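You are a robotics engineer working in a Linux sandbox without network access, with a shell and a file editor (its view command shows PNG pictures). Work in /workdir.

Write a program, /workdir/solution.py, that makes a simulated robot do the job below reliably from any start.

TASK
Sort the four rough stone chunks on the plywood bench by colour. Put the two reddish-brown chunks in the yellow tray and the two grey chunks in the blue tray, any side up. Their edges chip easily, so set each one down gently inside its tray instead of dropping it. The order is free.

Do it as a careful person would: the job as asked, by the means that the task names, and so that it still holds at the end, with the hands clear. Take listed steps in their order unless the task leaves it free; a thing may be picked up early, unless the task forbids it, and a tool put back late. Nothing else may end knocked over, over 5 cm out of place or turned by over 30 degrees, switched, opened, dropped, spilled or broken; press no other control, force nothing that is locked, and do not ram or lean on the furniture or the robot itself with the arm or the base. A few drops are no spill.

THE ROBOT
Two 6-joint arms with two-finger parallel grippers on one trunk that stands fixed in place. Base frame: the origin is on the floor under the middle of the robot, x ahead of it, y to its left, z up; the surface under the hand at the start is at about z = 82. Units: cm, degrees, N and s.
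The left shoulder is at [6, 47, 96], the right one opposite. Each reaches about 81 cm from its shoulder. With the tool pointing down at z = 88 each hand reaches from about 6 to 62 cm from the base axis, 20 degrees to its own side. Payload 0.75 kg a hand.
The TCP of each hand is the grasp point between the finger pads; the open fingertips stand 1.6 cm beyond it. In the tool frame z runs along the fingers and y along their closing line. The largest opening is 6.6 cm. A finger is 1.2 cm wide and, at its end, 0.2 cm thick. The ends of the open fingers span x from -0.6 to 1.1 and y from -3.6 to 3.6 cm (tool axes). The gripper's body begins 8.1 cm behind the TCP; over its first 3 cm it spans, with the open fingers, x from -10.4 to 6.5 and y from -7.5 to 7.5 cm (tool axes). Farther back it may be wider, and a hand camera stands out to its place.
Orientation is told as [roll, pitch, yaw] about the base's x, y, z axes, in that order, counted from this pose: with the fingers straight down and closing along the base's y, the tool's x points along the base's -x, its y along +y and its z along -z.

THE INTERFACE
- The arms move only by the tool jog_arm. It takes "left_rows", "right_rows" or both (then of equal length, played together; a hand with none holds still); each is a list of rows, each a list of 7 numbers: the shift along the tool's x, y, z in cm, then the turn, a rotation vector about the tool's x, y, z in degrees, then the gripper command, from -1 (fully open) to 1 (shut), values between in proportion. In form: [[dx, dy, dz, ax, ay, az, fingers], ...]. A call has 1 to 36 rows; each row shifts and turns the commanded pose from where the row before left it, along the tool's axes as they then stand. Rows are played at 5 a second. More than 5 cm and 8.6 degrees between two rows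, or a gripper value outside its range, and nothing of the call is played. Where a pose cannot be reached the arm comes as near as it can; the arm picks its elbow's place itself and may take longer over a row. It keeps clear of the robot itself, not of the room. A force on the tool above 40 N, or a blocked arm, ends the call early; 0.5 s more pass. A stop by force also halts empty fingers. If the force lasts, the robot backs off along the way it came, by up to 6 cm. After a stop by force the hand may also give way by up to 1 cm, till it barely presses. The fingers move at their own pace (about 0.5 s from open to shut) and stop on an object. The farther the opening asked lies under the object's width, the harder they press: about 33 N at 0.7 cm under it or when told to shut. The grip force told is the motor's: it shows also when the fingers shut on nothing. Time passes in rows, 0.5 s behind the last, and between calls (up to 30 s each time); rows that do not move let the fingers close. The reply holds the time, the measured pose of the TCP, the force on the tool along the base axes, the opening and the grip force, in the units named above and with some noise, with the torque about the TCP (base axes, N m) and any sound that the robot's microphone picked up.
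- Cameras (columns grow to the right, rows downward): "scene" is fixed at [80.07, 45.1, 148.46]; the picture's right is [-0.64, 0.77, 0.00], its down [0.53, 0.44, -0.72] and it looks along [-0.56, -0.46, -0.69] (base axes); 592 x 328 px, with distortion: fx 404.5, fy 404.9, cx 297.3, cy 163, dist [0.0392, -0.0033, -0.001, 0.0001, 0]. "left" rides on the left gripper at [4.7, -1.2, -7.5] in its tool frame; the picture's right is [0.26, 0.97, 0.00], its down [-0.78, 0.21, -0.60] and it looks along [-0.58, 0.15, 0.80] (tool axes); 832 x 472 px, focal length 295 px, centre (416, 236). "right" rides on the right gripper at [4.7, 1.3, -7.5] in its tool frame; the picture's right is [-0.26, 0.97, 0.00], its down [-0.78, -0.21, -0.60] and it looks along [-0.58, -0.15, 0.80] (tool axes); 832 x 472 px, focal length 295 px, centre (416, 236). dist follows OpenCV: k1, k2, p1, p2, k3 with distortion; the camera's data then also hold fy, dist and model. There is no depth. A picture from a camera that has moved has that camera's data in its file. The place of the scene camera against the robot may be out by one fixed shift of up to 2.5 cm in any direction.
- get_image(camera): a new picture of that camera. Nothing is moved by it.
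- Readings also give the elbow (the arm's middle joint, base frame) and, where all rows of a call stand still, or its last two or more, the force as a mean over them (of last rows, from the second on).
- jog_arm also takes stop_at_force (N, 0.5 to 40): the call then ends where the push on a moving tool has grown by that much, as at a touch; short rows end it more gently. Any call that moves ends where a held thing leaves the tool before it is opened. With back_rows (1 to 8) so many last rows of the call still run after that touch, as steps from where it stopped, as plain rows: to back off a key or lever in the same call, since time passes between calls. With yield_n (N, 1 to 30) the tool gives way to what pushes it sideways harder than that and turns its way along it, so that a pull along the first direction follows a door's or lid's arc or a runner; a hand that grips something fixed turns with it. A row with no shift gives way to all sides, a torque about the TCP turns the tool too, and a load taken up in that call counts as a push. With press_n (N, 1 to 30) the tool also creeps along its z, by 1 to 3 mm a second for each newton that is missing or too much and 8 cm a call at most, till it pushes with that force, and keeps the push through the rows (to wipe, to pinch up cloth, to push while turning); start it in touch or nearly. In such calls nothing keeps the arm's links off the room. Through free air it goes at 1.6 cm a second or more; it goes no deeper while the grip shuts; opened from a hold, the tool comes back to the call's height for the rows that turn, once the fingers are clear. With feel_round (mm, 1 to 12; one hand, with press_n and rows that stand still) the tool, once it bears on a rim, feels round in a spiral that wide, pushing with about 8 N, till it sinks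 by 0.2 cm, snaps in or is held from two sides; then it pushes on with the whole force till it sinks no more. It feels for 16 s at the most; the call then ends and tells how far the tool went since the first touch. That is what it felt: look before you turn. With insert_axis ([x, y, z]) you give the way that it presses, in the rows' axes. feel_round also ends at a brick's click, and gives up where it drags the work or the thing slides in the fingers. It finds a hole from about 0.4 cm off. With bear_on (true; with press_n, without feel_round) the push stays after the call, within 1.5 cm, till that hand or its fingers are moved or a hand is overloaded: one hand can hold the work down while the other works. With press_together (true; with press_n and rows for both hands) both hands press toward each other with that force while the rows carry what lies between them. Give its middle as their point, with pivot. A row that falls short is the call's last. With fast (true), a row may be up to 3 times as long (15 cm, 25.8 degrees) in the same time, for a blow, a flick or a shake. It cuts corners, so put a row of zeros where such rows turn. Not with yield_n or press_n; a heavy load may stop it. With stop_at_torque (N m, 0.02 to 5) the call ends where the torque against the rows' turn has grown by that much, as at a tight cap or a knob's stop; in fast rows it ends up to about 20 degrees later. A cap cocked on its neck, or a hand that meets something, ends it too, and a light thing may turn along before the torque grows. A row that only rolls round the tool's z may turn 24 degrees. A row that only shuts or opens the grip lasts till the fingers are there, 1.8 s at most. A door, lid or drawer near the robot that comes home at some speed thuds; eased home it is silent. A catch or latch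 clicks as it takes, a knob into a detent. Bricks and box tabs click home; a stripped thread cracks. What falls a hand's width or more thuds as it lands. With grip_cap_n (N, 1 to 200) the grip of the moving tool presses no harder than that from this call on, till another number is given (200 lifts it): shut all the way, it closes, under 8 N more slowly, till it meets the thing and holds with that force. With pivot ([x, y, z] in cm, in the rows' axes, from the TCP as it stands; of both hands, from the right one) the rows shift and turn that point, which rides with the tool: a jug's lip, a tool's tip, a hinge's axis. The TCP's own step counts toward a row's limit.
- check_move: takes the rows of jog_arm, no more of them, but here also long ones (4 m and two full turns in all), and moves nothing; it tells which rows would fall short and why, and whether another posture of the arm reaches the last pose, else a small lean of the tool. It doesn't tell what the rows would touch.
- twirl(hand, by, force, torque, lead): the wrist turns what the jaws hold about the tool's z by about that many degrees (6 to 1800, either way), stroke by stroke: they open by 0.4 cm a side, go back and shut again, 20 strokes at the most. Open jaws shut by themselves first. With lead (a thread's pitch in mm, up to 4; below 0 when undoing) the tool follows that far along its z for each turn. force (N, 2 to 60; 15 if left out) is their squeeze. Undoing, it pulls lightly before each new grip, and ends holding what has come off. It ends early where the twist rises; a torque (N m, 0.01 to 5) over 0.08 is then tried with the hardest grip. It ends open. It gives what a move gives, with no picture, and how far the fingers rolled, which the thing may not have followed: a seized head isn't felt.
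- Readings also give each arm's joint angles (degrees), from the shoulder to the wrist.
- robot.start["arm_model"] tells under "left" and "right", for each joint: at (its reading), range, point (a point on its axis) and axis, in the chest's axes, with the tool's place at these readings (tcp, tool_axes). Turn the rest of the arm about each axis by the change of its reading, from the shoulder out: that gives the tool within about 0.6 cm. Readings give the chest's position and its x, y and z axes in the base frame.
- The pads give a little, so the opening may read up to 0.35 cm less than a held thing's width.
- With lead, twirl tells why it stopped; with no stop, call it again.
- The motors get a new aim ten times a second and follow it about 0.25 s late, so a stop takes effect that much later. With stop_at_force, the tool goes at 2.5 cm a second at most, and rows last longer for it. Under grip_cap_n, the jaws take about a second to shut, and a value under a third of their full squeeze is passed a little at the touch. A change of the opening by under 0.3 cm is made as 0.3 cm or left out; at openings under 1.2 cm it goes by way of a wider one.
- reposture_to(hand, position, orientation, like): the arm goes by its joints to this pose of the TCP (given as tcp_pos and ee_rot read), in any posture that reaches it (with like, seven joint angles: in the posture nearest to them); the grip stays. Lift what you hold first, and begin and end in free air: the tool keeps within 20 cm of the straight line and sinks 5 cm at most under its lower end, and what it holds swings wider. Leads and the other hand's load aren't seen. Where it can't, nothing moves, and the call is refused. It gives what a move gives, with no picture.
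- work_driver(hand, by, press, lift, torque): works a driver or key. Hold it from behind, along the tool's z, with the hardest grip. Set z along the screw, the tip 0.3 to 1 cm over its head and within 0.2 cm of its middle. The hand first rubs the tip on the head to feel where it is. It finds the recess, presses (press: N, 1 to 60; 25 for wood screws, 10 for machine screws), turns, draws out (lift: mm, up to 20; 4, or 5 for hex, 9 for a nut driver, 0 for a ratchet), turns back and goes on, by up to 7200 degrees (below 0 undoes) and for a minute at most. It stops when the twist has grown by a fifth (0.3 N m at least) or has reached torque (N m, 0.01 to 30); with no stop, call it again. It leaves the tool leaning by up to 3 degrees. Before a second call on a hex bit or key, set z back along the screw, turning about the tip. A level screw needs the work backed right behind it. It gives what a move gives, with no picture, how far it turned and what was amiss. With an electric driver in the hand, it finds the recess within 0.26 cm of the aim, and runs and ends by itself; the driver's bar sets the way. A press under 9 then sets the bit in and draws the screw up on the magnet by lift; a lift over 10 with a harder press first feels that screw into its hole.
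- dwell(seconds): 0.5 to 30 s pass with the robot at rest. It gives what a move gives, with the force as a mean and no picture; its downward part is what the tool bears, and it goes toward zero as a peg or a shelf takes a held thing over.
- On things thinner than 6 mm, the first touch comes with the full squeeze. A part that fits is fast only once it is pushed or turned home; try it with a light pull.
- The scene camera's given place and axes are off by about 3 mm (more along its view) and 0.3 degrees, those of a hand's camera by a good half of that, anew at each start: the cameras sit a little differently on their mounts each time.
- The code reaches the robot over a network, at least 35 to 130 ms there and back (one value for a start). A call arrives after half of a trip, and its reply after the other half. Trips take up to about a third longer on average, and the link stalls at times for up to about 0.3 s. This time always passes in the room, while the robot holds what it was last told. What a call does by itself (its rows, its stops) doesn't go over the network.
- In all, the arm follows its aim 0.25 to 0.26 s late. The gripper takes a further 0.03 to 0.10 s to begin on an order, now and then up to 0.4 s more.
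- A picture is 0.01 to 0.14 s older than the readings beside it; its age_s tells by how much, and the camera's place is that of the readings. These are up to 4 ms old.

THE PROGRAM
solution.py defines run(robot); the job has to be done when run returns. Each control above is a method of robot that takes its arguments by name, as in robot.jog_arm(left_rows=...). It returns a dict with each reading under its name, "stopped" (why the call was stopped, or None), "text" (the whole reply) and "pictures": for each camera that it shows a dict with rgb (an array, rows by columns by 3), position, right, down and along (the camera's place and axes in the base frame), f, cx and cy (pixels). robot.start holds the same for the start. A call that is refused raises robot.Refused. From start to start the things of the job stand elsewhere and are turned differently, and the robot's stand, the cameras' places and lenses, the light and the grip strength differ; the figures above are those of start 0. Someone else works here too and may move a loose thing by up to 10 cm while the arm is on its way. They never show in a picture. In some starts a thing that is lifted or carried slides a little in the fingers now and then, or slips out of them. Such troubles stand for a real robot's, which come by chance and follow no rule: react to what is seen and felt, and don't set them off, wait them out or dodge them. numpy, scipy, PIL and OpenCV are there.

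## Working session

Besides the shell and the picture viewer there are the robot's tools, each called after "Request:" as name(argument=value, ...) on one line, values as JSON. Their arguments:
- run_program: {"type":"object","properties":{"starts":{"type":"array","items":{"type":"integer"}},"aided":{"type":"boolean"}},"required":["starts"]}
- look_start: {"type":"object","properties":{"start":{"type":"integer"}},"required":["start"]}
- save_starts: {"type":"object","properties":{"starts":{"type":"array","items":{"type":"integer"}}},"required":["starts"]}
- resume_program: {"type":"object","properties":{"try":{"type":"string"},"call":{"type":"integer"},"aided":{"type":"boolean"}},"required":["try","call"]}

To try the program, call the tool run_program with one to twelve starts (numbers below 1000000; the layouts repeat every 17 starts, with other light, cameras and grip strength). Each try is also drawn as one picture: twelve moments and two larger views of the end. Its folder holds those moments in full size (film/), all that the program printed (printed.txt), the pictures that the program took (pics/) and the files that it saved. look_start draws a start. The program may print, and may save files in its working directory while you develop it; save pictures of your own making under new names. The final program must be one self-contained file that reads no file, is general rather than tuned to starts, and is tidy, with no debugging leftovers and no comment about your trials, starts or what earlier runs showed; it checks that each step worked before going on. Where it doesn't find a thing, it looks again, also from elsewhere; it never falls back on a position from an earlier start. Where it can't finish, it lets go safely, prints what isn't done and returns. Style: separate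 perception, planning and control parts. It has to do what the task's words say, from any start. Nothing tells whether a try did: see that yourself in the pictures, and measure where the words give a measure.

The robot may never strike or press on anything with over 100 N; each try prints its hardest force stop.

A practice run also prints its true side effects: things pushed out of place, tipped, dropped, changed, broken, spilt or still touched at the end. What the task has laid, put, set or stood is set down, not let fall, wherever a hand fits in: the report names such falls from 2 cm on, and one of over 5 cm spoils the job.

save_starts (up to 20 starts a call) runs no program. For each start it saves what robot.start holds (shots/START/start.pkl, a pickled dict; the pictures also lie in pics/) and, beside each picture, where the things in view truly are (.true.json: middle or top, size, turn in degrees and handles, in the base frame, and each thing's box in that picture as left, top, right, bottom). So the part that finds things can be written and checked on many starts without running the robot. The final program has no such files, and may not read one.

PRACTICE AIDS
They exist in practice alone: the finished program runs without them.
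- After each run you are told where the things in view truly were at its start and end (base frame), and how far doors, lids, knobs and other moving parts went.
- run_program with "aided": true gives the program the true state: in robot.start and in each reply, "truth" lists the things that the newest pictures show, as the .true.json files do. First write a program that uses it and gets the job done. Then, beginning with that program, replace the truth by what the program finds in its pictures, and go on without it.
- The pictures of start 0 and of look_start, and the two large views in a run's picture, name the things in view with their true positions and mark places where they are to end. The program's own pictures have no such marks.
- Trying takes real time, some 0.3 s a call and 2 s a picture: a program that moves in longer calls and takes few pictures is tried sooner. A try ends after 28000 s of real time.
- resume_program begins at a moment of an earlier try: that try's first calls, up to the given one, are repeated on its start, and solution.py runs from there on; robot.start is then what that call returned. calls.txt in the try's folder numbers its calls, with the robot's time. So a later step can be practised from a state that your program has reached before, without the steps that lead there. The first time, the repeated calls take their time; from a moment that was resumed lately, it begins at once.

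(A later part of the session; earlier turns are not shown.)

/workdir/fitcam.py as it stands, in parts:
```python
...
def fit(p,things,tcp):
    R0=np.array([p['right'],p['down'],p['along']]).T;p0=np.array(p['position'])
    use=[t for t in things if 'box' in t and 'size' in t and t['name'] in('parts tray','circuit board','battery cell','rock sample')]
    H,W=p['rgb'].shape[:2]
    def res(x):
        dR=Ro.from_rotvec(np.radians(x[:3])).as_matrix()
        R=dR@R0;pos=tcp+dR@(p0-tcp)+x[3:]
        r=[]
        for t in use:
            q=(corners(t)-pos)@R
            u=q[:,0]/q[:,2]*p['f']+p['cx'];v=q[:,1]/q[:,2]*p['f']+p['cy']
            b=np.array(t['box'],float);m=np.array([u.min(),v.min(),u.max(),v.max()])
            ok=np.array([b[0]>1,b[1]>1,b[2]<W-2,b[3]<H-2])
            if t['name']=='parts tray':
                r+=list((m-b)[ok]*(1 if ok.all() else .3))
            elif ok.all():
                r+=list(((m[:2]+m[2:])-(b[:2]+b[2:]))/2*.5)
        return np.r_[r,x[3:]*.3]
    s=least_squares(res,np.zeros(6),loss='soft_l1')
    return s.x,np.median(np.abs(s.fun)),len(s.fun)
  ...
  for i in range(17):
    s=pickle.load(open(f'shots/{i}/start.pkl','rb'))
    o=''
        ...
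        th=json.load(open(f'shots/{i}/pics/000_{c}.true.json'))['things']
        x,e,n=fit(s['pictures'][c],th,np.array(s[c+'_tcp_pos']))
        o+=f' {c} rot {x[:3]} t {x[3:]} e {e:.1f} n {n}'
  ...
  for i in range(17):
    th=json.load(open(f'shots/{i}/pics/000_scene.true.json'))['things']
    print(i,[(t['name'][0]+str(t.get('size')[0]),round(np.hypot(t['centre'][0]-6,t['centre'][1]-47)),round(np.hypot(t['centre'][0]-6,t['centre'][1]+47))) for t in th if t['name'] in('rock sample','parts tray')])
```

View /workdir/runs/002_start0/film.png

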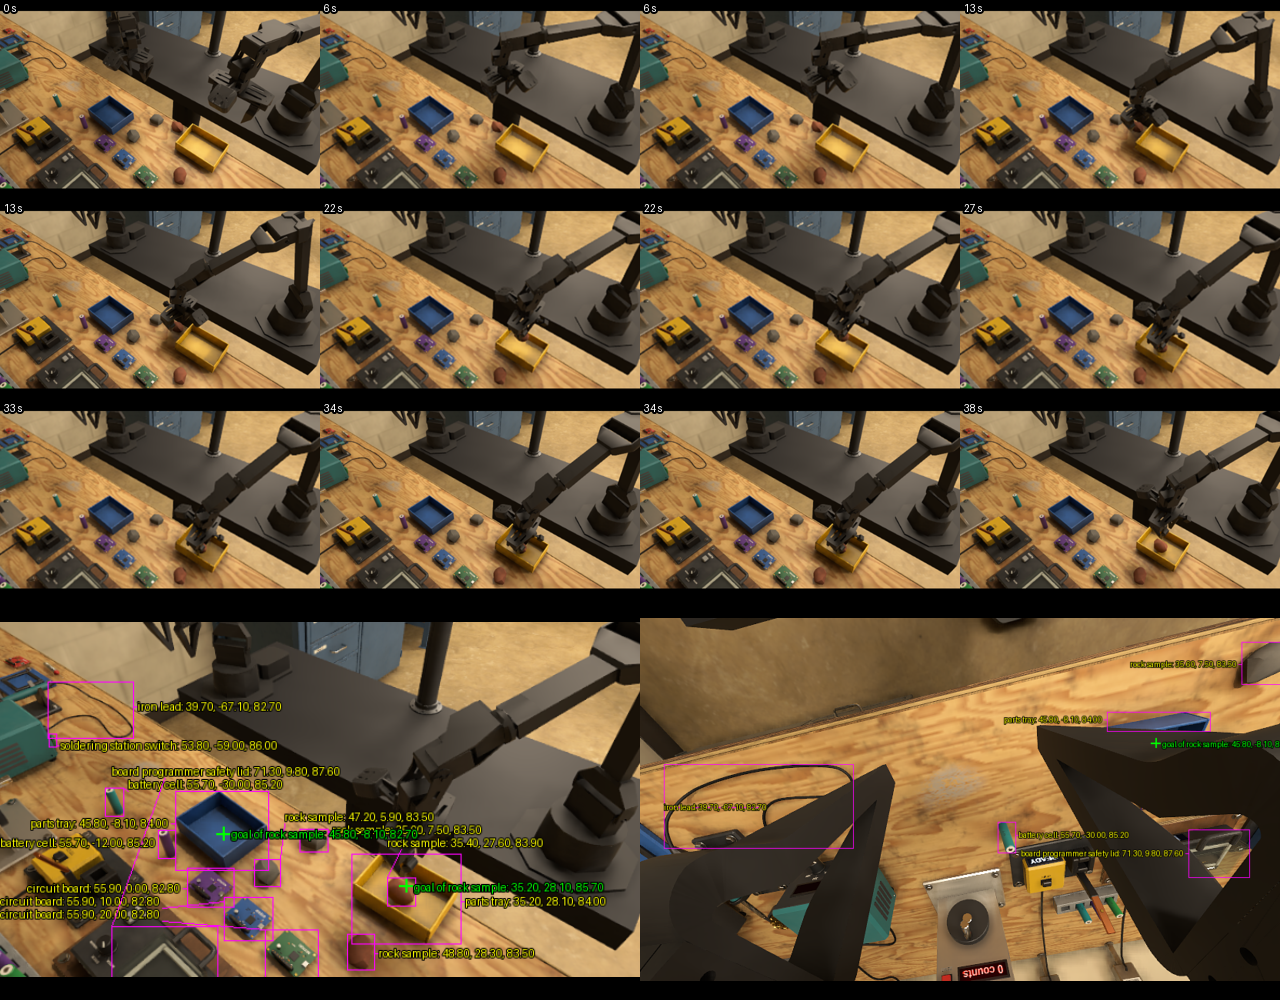

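```bash
cd /workdir; cat > mont.py <<'E'
import sys,glob,cv2,numpy as np,os
def mont(files,out,cols=3,w=620):
    ims=[]
    for f in files:
        im=cv2.imread(f) if isinstance(f,str) else f
        im=cv2.resize(im,(w,int(w*472/832)),interpolation=cv2.INTER_AREA)
        if isinstance(f,str): cv2.putText(im,os.path.basename(f),(4,16),0,.5,(255,255,255),1)
        ims.append(im)
    while len(ims)%cols: ims.append(ims[0]*0)
    cv2.imwrite(out,np.vstack([np.hstack(ims[i:i+cols]) for i in range(0,len(ims),cols)]))
if __name__=='__main__': mont(sys.argv[2:],sys.argv[1])
E
python3 mont.py /tmp/m.png $(ls runs/002_start0/pics/*left.png | tail -n +2)
```

```text
(no output)
```

View /tmp/m.png

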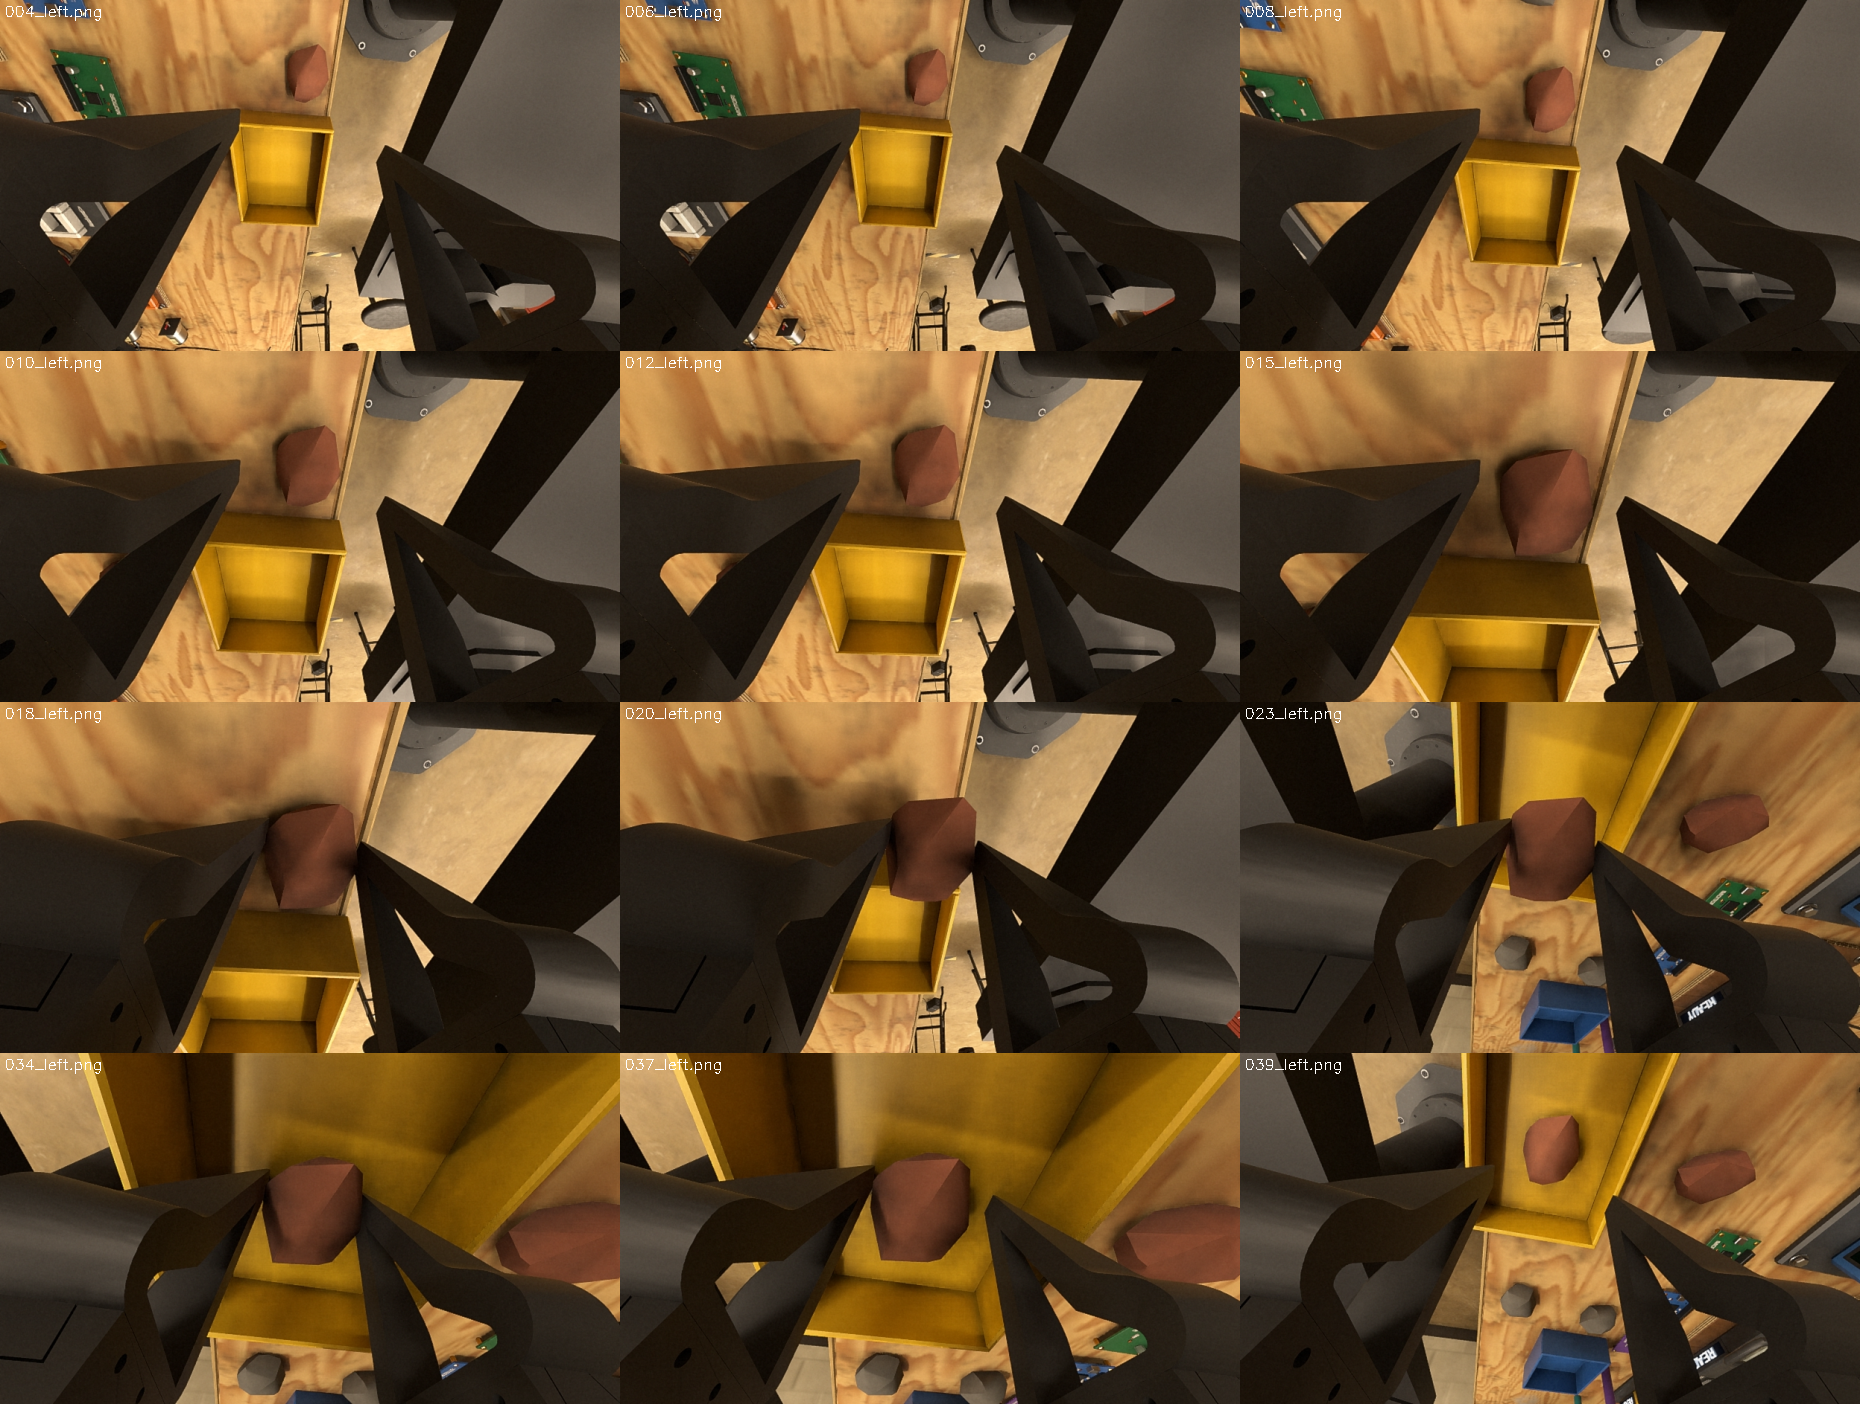

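Request:
save_starts(starts=[17,18,19,20,21,22,23,24,25,26,27,28,29,30,31,32,33,34,35,36])

```text
shots/17: start.pkl, pics/000_scene.true.json, pics/000_right.true.json, pics/000_left.true.json
shots/18: start.pkl, pics/000_scene.true.json, pics/000_right.true.json, pics/000_left.true.json
shots/19: start.pkl, pics/000_scene.true.json, pics/000_right.true.json, pics/000_left.true.json
shots/20: start.pkl, pics/000_scene.true.json, pics/000_right.true.json, pics/000_left.true.json
shots/21: start.pkl, pics/000_scene.true.json, pics/000_right.true.json, pics/000_left.true.json
shots/22: start.pkl, pics/000_scene.true.json, pics/000_right.true.json, pics/000_left.true.json
shots/23: start.pkl, pics/000_scene.true.json, pics/000_right.true.json, pics/000_left.true.json
shots/24: start.pkl, pics/000_scene.true.json, pics/000_right.true.json, pics/000_left.true.json
shots/25: start.pkl, pics/000_scene.true.json, pics/000_right.true.json, pics/000_left.true.json
shots/26: start.pkl, pics/000_scene.true.json, pics/000_right.true.json, pics/000_left.true.json
shots/27: start.pkl, pics/000_scene.true.json, pics/000_right.true.json, pics/000_left.true.json
shots/28: start.pkl, pics/000_scene.true.json, pics/000_right.true.json, pics/000_left.true.json
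shots/29: start.pkl, pics/000_scene.true.json, pics/000_right.true.json, pics/000_left.true.json
shots/30: start.pkl, pics/000_scene.true.json, pics/000_right.true.json, pics/000_left.true.json
shots/31: start.pkl, pics/000_scene.true.json, pics/000_right.true.json, pics/000_left.true.json
shots/32: start.pkl, pics/000_scene.true.json, pics/000_right.true.json, pics/000_left.true.json
shots/33: start.pkl, pics/000_scene.true.json, pics/000_right.true.json, pics/000_left.true.json
shots/34: start.pkl, pics/000_scene.true.json, pics/000_right.true.json, pics/000_left.true.json
shots/35: start.pkl, pics/000_scene.true.json, pics/000_right.true.json, pics/000_left.true.json
shots/36: start.pkl, pics/000_scene.true.json, pics/000_right.true.json, pics/000_left.true.json
```

Request:
save_starts(starts=[37,38,39,40,41,42,43,44,45,46,47,48,49,50,51,52,53,54,55,56])

```text
shots/37: start.pkl, pics/000_scene.true.json, pics/000_right.true.json, pics/000_left.true.json
shots/38: start.pkl, pics/000_scene.true.json, pics/000_right.true.json, pics/000_left.true.json
shots/39: start.pkl, pics/000_scene.true.json, pics/000_right.true.json, pics/000_left.true.json
shots/40: start.pkl, pics/000_scene.true.json, pics/000_right.true.json, pics/000_left.true.json
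shots/41: start.pkl, pics/000_scene.true.json, pics/000_right.true.json, pics/000_left.true.json
shots/42: start.pkl, pics/000_scene.true.json, pics/000_right.true.json, pics/000_left.true.json
shots/43: start.pkl, pics/000_scene.true.json, pics/000_right.true.json, pics/000_left.true.json
shots/44: start.pkl, pics/000_scene.true.json, pics/000_right.true.json, pics/000_left.true.json
shots/45: start.pkl, pics/000_scene.true.json, pics/000_right.true.json, pics/000_left.true.json
shots/46: start.pkl, pics/000_scene.true.json, pics/000_right.true.json, pics/000_left.true.json
shots/47: start.pkl, pics/000_scene.true.json, pics/000_right.true.json, pics/000_left.true.json
shots/48: start.pkl, pics/000_scene.true.json, pics/000_right.true.json, pics/000_left.true.json
shots/49: start.pkl, pics/000_scene.true.json, pics/000_right.true.json, pics/000_left.true.json
shots/50: start.pkl, pics/000_scene.true.json, pics/000_right.true.json, pics/000_left.true.json
shots/51: start.pkl, pics/000_scene.true.json, pics/000_right.true.json, pics/000_left.true.json
shots/52: start.pkl, pics/000_scene.true.json, pics/000_right.true.json, pics/000_left.true.json
shots/53: start.pkl, pics/000_scene.true.json, pics/000_right.true.json, pics/000_left.true.json
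shots/54: start.pkl, pics/000_scene.true.json, pics/000_right.true.json, pics/000_left.true.json
shots/55: start.pkl, pics/000_scene.true.json, pics/000_right.true.json, pics/000_left.true.json
shots/56: start.pkl, pics/000_scene.true.json, pics/000_right.true.json, pics/000_left.true.json
```

Request:
save_starts(starts=[57,58,59,60,61,62,63,64,65,66,67,68,69,70,71,72,73,74,75,76])

```text
shots/57: start.pkl, pics/000_scene.true.json, pics/000_right.true.json, pics/000_left.true.json
shots/58: start.pkl, pics/000_scene.true.json, pics/000_right.true.json, pics/000_left.true.json
shots/59: start.pkl, pics/000_scene.true.json, pics/000_right.true.json, pics/000_left.true.json
shots/60: start.pkl, pics/000_scene.true.json, pics/000_right.true.json, pics/000_left.true.json
shots/61: start.pkl, pics/000_scene.true.json, pics/000_right.true.json, pics/000_left.true.json
shots/62: start.pkl, pics/000_scene.true.json, pics/000_right.true.json, pics/000_left.true.json
shots/63: start.pkl, pics/000_scene.true.json, pics/000_right.true.json, pics/000_left.true.json
shots/64: start.pkl, pics/000_scene.true.json, pics/000_right.true.json, pics/000_left.true.json
shots/65: start.pkl, pics/000_scene.true.json, pics/000_right.true.json, pics/000_left.true.json
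shots/66: start.pkl, pics/000_scene.true.json, pics/000_right.true.json, pics/000_left.true.json
shots/67: start.pkl, pics/000_scene.true.json, pics/000_right.true.json, pics/000_left.true.json
shots/68: start.pkl, pics/000_scene.true.json, pics/000_right.true.json, pics/000_left.true.json
shots/69: start.pkl, pics/000_scene.true.json, pics/000_right.true.json, pics/000_left.true.json
shots/70: start.pkl, pics/000_scene.true.json, pics/000_right.true.json, pics/000_left.true.json
shots/71: start.pkl, pics/000_scene.true.json, pics/000_right.true.json, pics/000_left.true.json
shots/72: start.pkl, pics/000_scene.true.json, pics/000_right.true.json, pics/000_left.true.json
shots/73: start.pkl, pics/000_scene.true.json, pics/000_right.true.json, pics/000_left.true.json
shots/74: start.pkl, pics/000_scene.true.json, pics/000_right.true.json, pics/000_left.true.json
shots/75: start.pkl, pics/000_scene.true.json, pics/000_right.true.json, pics/000_left.true.json
shots/76: start.pkl, pics/000_scene.true.json, pics/000_right.true.json, pics/000_left.true.json
```

```bash
cd /workdir; cat > col.py <<'E'
import pickle,json,numpy as np,cv2
np.set_printoptions(precision=2,suppress=True,linewidth=200)
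def rect(p,x0,x1,y0,y1,z,s):
    X,Y=np.meshgrid(np.arange(x0,x1,1/s),np.arange(y0,y1,1/s),indexing='ij')
    P=np.stack([X,Y,X*0+z],-1)-p['position']
    q=P@np.array([p['right'],p['down'],p['along']]).T
    a=q[...,0]/q[...,2];b=q[...,1]/q[...,2]
    if 'dist' in p:
        k=p['dist'];r=a*a+b*b;g=1+k[0]*r+k[1]*r*r
        a,b=a*g,b*g
    return cv2.remap(p['rgb'],(a*p['f']+p['cx']).astype('f4'),(b*p.get('fy',p['f'])+p['cy']).astype('f4'),cv2.INTER_LINEAR)
if __name__=='__main__':
  ims=[]
  plot=np.full((900,1400,3),255,np.uint8)
  def put(d,c): cv2.circle(plot,(int(700+d[0]*450),int(300-d[1]*250)),3,c,-1)
  for i in range(77):
    s=pickle.load(open(f'shots/{i}/start.pkl','rb'))
    p=s['pictures']['scene']
    th=json.load(open(f'shots/{i}/pics/000_scene.true.json'))['things']
    im=rect(p,24,68,-52,52,83.5,4);ims.append(im)
    w=rect(p,36,52,-25,25,82,4).reshape(-1,3);w=w[w.sum(1)>0];wood=np.median(w,0)
    o=[]
    for t in th:
        if t['name'] in('rock sample','parts tray'):
            b=t['box'];u=(b[0]+b[2])//2;v=(b[1]+b[3])//2
            c=np.median(p['rgb'][v-2:v+3,u-2:u+3].reshape(-1,3),0)
            L=np.log(c+4)-np.log(wood+4)
            o.append(np.array([L[0]-L[1],L[2]-L[1],L[1]]))
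            put(o[-1],{5.6:(0,0,255),5.3:(90,90,90),5.4:(0,160,0),15:(255,0,0)}[t['size'][0]])
    for c in w[::300]:
        L=np.log(c+4.)-np.log(wood+4);cv2.circle(plot,(int(700+(L[0]-L[1])*450),int(300-(L[2]-L[1])*250)),1,(0,140,255),-1)
    if i<34: print(i,len(o),wood,*o)
    if i>=17 and i<20: print([t['centre'] for t in th if t['name']=='rock sample'],p['position'],p['rgb'].shape)
    if len(o)!=6: print('missing',i)
  cv2.imwrite('/tmp/plot.png',plot)
  for k in range(2):
    cv2.imwrite(f'/tmp/r{k}.png',np.vstack([np.hstack(ims[k*32+4*r:k*32+4*r+4]) for r in range(8)])[:,:,::-1])
E
python3 col.py
```

```text
0 6 [181. 133.  87.] [ 0.28 -0.01 -0.67] [-0.1  -0.26  0.42] [-0.17  0.21 -0.48] [-0.69  0.8  -0.64] [ 0.25  0.06 -0.53] [-0.19  0.21 -0.39]
1 6 [178. 130.  79.] [ 0.24  0.06 -0.43] [-0.14 -0.23  0.5 ] [-0.21  0.27 -0.23] [-0.72  0.85 -0.46] [ 0.22  0.08 -0.28] [-0.2   0.27 -0.41]
2 6 [159. 122.  72.] [ 0.19  0.18 -0.18] [-0.05 -1.3   0.3 ] [-0.25  0.37 -0.07] [-0.89  0.99 -0.68] [ 0.17  0.19 -0.23] [-0.23  0.38 -0.11]
3 6 [137. 108.  71.] [ 0.23  0.06 -0.34] [-0.07 -0.26  0.58] [-0.19  0.27 -0.14] [-0.67  0.81 -0.35] [ 0.21  0.05 -0.4 ] [-0.19  0.24 -0.3 ]
4 6 [128.  96.  65.] [ 0.21  0.06 -0.51] [ 0.01 -0.67 -0.34] [-0.22  0.27 -0.2 ] [-0.8   0.87 -0.45] [ 0.21  0.05 -0.42] [-0.21  0.26 -0.29]
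5 6 [146. 112.  70.] [ 0.24  0.09 -0.56] [-0.06 -0.17  0.41] [-0.2   0.31 -0.32] [-0.75  0.9  -0.55] [ 0.23  0.13 -0.56] [-0.19  0.29 -0.46]
6 6 [151. 119.  95.] [ 0.29 -0.11 -0.75] [ 0.   -0.89  0.14] [-0.21  0.09 -0.37] [-0.36  0.47 -0.06] [ 0.27 -0.12 -0.67] [-0.17  0.14 -0.41]
7 6 [175. 129.  85.] [ 0.3  -0.08 -0.83] [-0.05 -0.31  0.32] [-0.17  0.18 -0.51] [-0.38  0.59 -0.29] [ 0.25 -0.   -0.75] [-0.15  0.16 -0.94]
8 6 [135. 104.  77.] [ 0.27 -0.02 -0.52] [-0.07 -0.31  0.54] [-0.2   0.19 -0.24] [-0.69  0.76 -0.22] [ 0.24  0.01 -0.43] [-0.18  0.2  -0.25]
9 6 [138. 108.  79.] [ 0.22 -0.01 -0.22] [-0.08 -0.26  0.46] [-0.19  0.16 -0.25] [-0.7   0.73 -0.64] [ 0.24 -0.02 -0.41] [-0.19  0.16 -0.4 ]
10 6 [179. 136.  85.] [ 0.25  0.11 -0.71] [ 0.04 -1.27 -0.13] [-0.19  0.3  -0.4 ] [-0.51  0.76 -0.92] [ 0.25  0.12 -0.62] [-0.17  0.29 -0.55]
11 6 [150. 113.  64.] [ 0.25  0.14 -0.56] [-0.02 -1.07  0.31] [-0.2   0.39 -0.2 ] [-0.72  0.93 -0.37] [ 0.26  0.15 -0.59] [-0.19  0.39 -0.41]
12 6 [147. 111.  71.] [ 0.25  0.01 -0.48] [-0.01 -0.6   0.29] [-0.17  0.22 -0.31] [-0.68  0.8  -0.31] [ 0.22  0.03 -0.45] [-0.18  0.21 -0.34]
13 6 [141. 111.  89.] [ 0.26 -0.12 -0.35] [ 0.01 -0.76  0.42] [-0.16  0.05 -0.21] [-0.4   0.49 -0.22] [ 0.27 -0.14 -0.48] [-0.12  0.03 -0.65]
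14 6 [145. 103.  66.] [ 0.2   0.06 -0.3 ] [-0.05 -0.54  0.37] [-0.21  0.23 -0.15] [-0.78  0.82 -0.44] [ 0.22  0.02 -0.4 ] [-0.2   0.24 -0.34]
15 6 [160. 126.  93.] [ 0.25 -0.1  -0.79] [-0.04 -0.39  0.35] [-0.18  0.15 -0.46] [-0.41  0.53 -0.04] [ 0.28 -0.06 -0.88] [-0.18  0.13 -0.59]
16 6 [149. 110.  65.] [ 0.26  0.11 -0.73] [-0.05 -0.31  0.36] [-0.21  0.34 -0.25] [-0.64  0.87 -0.93] [ 0.2   0.15 -0.38] [-0.2   0.33 -0.39]
17 6 [156. 121.  79.] [ 0.31 -0.04 -0.82] [-0.02 -0.53  0.34] [-0.17  0.23 -0.36] [-0.5   0.68 -0.77] [ 0.28  0.03 -0.64] [-0.17  0.18 -0.69]
[[33.5, 16.0, 83.5], [35.6, 7.5, 83.5], [48.8, 28.3, 83.5], [47.2, 5.9, 83.5]] [ 84.71 -19.23 147.52] (328, 592, 3)
18 6 [141. 106.  68.] [ 0.27 -0.05 -0.68] [-0.02 -0.63  0.4 ] [-0.18  0.21 -0.22] [-0.37  0.56 -0.01] [ 0.23  0.01 -0.4 ] [-0.15  0.14 -0.75]
[[33.1, 11.3, 83.5], [37.1, 1.4, 83.5], [45.9, 11.3, 83.5], [46.7, -0.5, 83.5]] [ 83.35 -27.77 159.28] (328, 592, 3)
19 6 [153. 112.  66.] [ 0.21  0.12 -0.38] [-0.04 -0.69  0.27] [-0.22  0.3  -0.16] [-0.83  0.93 -0.64] [ 0.19  0.13 -0.33] [-0.23  0.32 -0.15]
[[38.9, 11.0, 83.5], [34.5, -3.0, 83.5], [48.4, 12.3, 83.5], [43.7, 3.6, 83.5]] [ 64.96  49.48 164.33] (328, 592, 3)
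20 6 [160. 114.  75.] [ 0.24  0.01 -0.41] [-0.07 -0.32  0.49] [-0.2   0.24 -0.16] [-0.64  0.74 -0.28] [ 0.22  0.06 -0.39] [-0.19  0.2  -0.36]
21 6 [140. 101.  65.] [ 0.23 -0.03 -0.5 ] [ 0.02 -0.77  0.03] [-0.2   0.23 -0.12] [-0.38  0.56  0.11] [ 0.26 -0.   -0.59] [-0.18  0.17 -0.66]
22 6 [190. 150.  97.] [ 0.28 -0.   -0.93] [-0.04 -0.31  0.27] [-0.16  0.27 -0.5 ] [-0.35  0.6  -0.17] [ 0.24  0.08 -0.54] [-0.14  0.24 -0.73]
23 6 [151. 114.  79.] [ 0.24 -0.01 -0.4 ] [ 0.   -1.08  0.22] [-0.18  0.17 -0.19] [-0.59  0.68 -0.28] [ 0.23 -0.06 -0.47] [-0.19  0.17 -0.28]
24 6 [187. 139.  89.] [ 0.28  0.04 -0.65] [-0.04 -0.67  0.25] [-0.18  0.29 -0.3 ] [-0.44  0.69 -0.29] [ 0.24  0.09 -0.5 ] [-0.17  0.25 -0.74]
25 6 [170. 125.  74.] [ 0.26  0.08 -0.66] [-0.06 -0.37  0.39] [-0.2   0.31 -0.34] [-0.82  0.92 -0.37] [ 0.23  0.12 -0.49] [-0.21  0.3  -0.38]
26 6 [154. 114.  84.] [ 0.29 -0.08 -0.71] [ 0.   -0.69  0.22] [-0.17  0.16 -0.3 ] [-0.44  0.59 -0.47] [ 0.23 -0.06 -0.38] [-0.2   0.12 -0.52]
27 6 [176. 129.  79.] [ 0.24  0.03 -0.64] [-0.06 -0.16  0.15] [-0.18  0.25 -0.38] [-0.7   0.83 -0.48] [ 0.23  0.05 -0.57] [-0.2   0.28 -0.22]
28 6 [131.  94.  62.] [ 0.22  0.04 -0.28] [-0.05 -0.51  0.55] [-0.19  0.23 -0.29] [-0.56  0.71 -0.41] [ 0.28 -0.08 -0.67] [-0.16  0.23 -0.41]
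29 6 [128.  92.  57.] [ 0.22  0.11 -0.39] [ 0.02 -0.82 -0.03] [-0.23  0.3  -0.19] [-0.8   0.88 -0.5 ] [ 0.2   0.13 -0.34] [-0.23  0.3  -0.21]
30 6 [84. 60. 39.] [ 0.3  -0.07 -0.4 ] [-0.   -1.38  0.33] [-0.2   0.18 -0.03] [-0.58  0.68 -0.21] [ 0.28 -0.1  -0.52] [-0.18  0.06 -0.6 ]
31 6 [168. 127.  87.] [ 0.26 -0.04 -0.48] [-0.01 -0.59  0.22] [-0.16  0.15 -0.35] [-0.58  0.67 -0.4 ] [ 0.26 -0.08 -0.63] [-0.16  0.1  -0.64]
32 6 [144. 103.  64.] [ 0.24  0.06 -0.67] [-0.04 -0.41  0.25] [-0.19  0.26 -0.17] [-0.69  0.83 -0.55] [ 0.27  0.02 -0.68] [-0.19  0.23 -0.41]
33 6 [148. 107.  65.] [ 0.31 -0.07 -1.07] [-0.01 -0.5   0.12] [-0.17  0.26 -0.67] [-0.44  0.7  -0.62] [ 0.25  0.06 -0.68] [-0.16  0.26 -0.58]
```

View /tmp/r0.png

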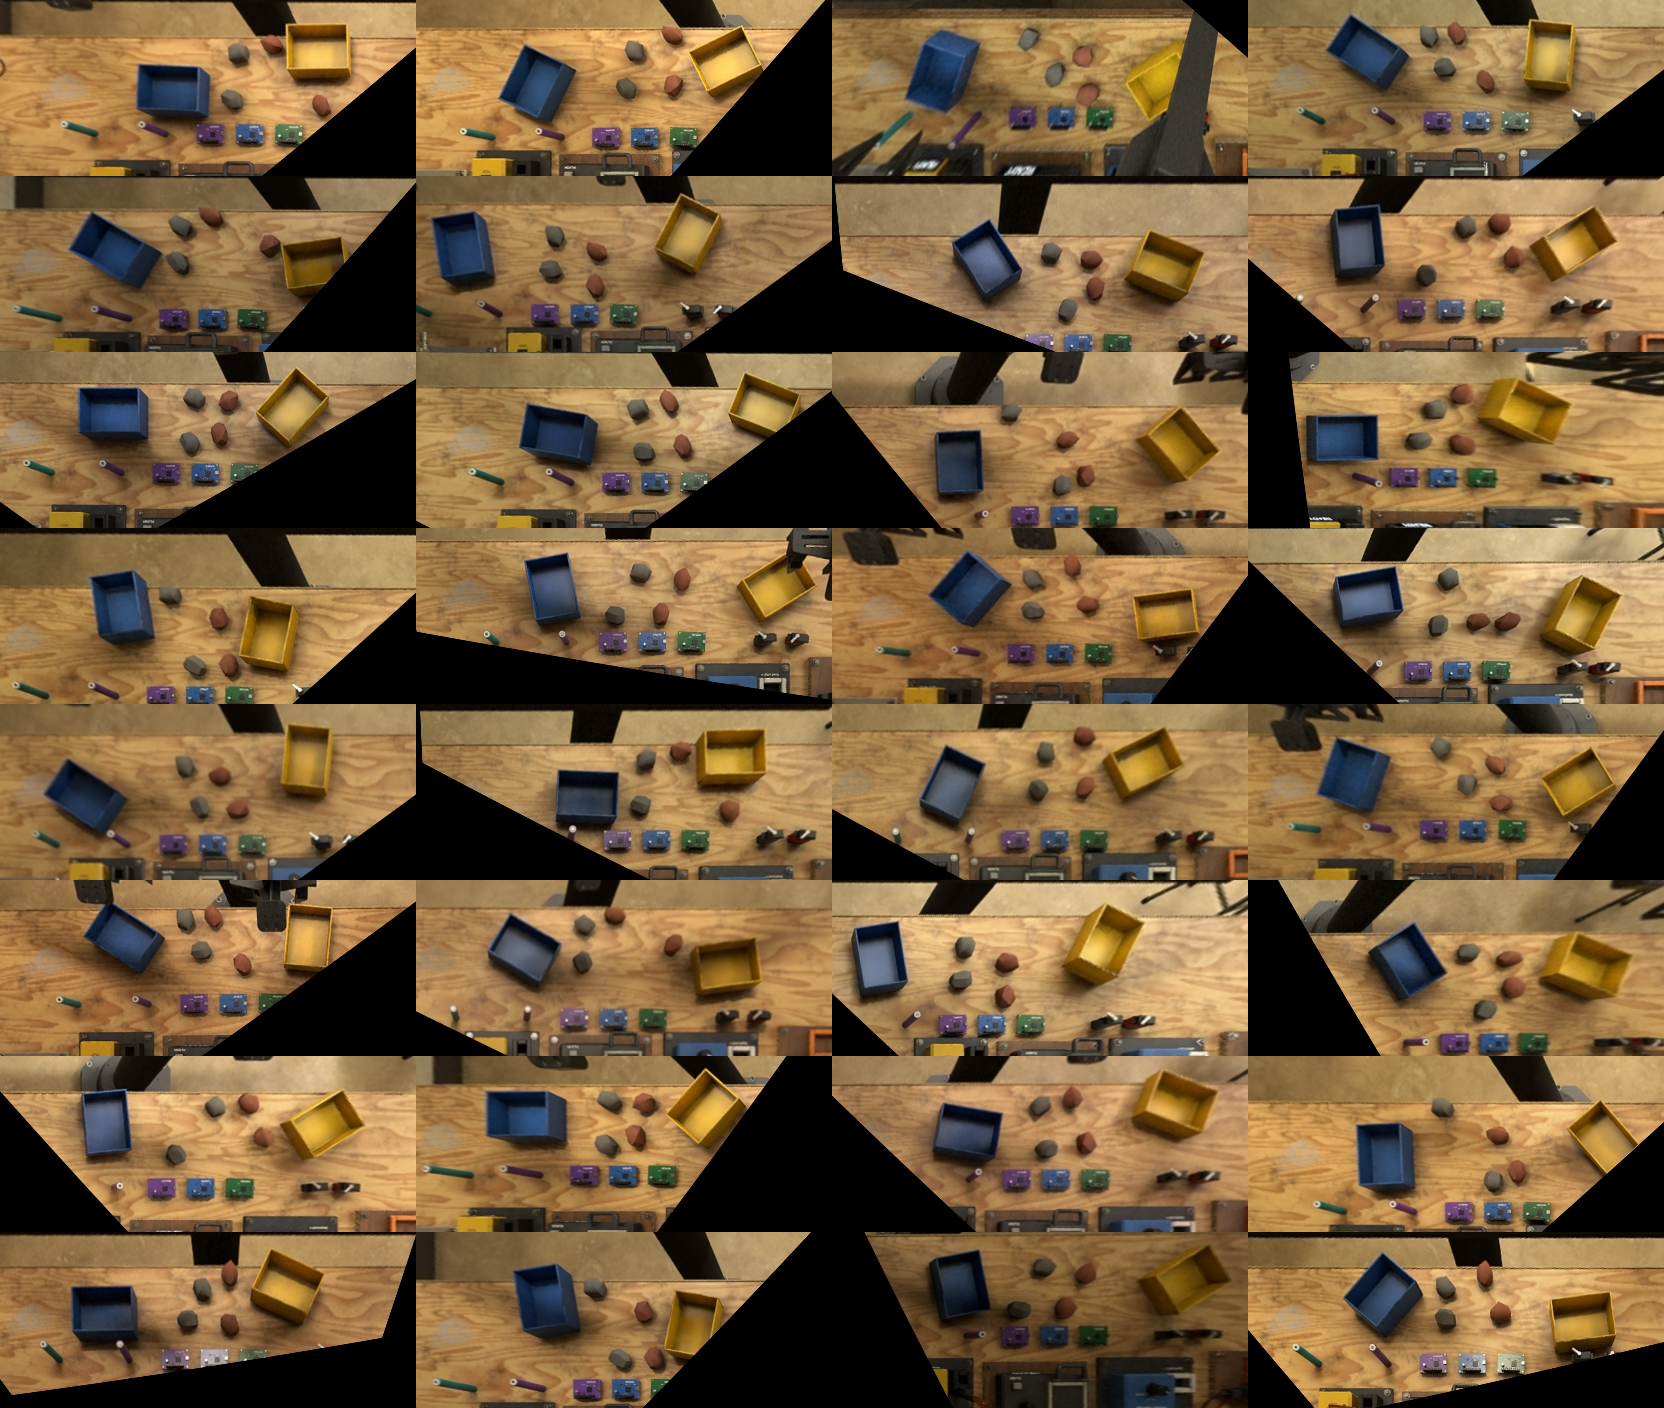

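```bash
cd /workdir; cat > feat.py <<'E'
import pickle,json,numpy as np,cv2,glob
from col import rect
from mont import mont
def feat(rgb,wood,sg=1.0):
    L=np.log(cv2.GaussianBlur(rgb.astype('f4'),(0,0),sg)+4)-np.log(wood+4)
    return L[...,0]-L[...,1],L[...,2]-L[...,1],L[...,1]
def woodc(p):
    w=rect(p,36,56,-35,35,82,2).reshape(-1,3).astype(float)
    w=w[(w[:,0]>1.12*w[:,1])&(w[:,1]>1.1*w[:,2])&(w[:,1]>50)]
    return np.median(w,0)
def vis(p):
    a,b,g=feat(p['rgb'],woodc(p))
    f=lambda x:cv2.applyColorMap(np.clip(128+x,0,255).astype('u1'),cv2.COLORMAP_JET)
    return [p['rgb'][:,:,::-1].copy(),f(a*400),f(b*250),f(g*100)]
if __name__=='__main__':
    ims=[]
    for i,c in [(2,'scene'),(13,'scene'),(30,'scene'),(3,'right'),(7,'right'),(16,'right')]:
        ims+=vis(pickle.load(open(f'shots/{i}/start.pkl','rb'))['pictures'][c])
    mont(ims,'/tmp/m.png',4,480)
    L=pickle.load(open('runs/002_start0/log.pkl','rb'))
    P=[r['pictures']['left'] for t,r in L if t=='left pic']
    ims=[]
    for k in [0,3,5,8,9,11]: ims+=vis(P[k])
    mont(ims,'/tmp/m2.png',4,480)
E
python3 feat.py
```

```text
(no output)
```

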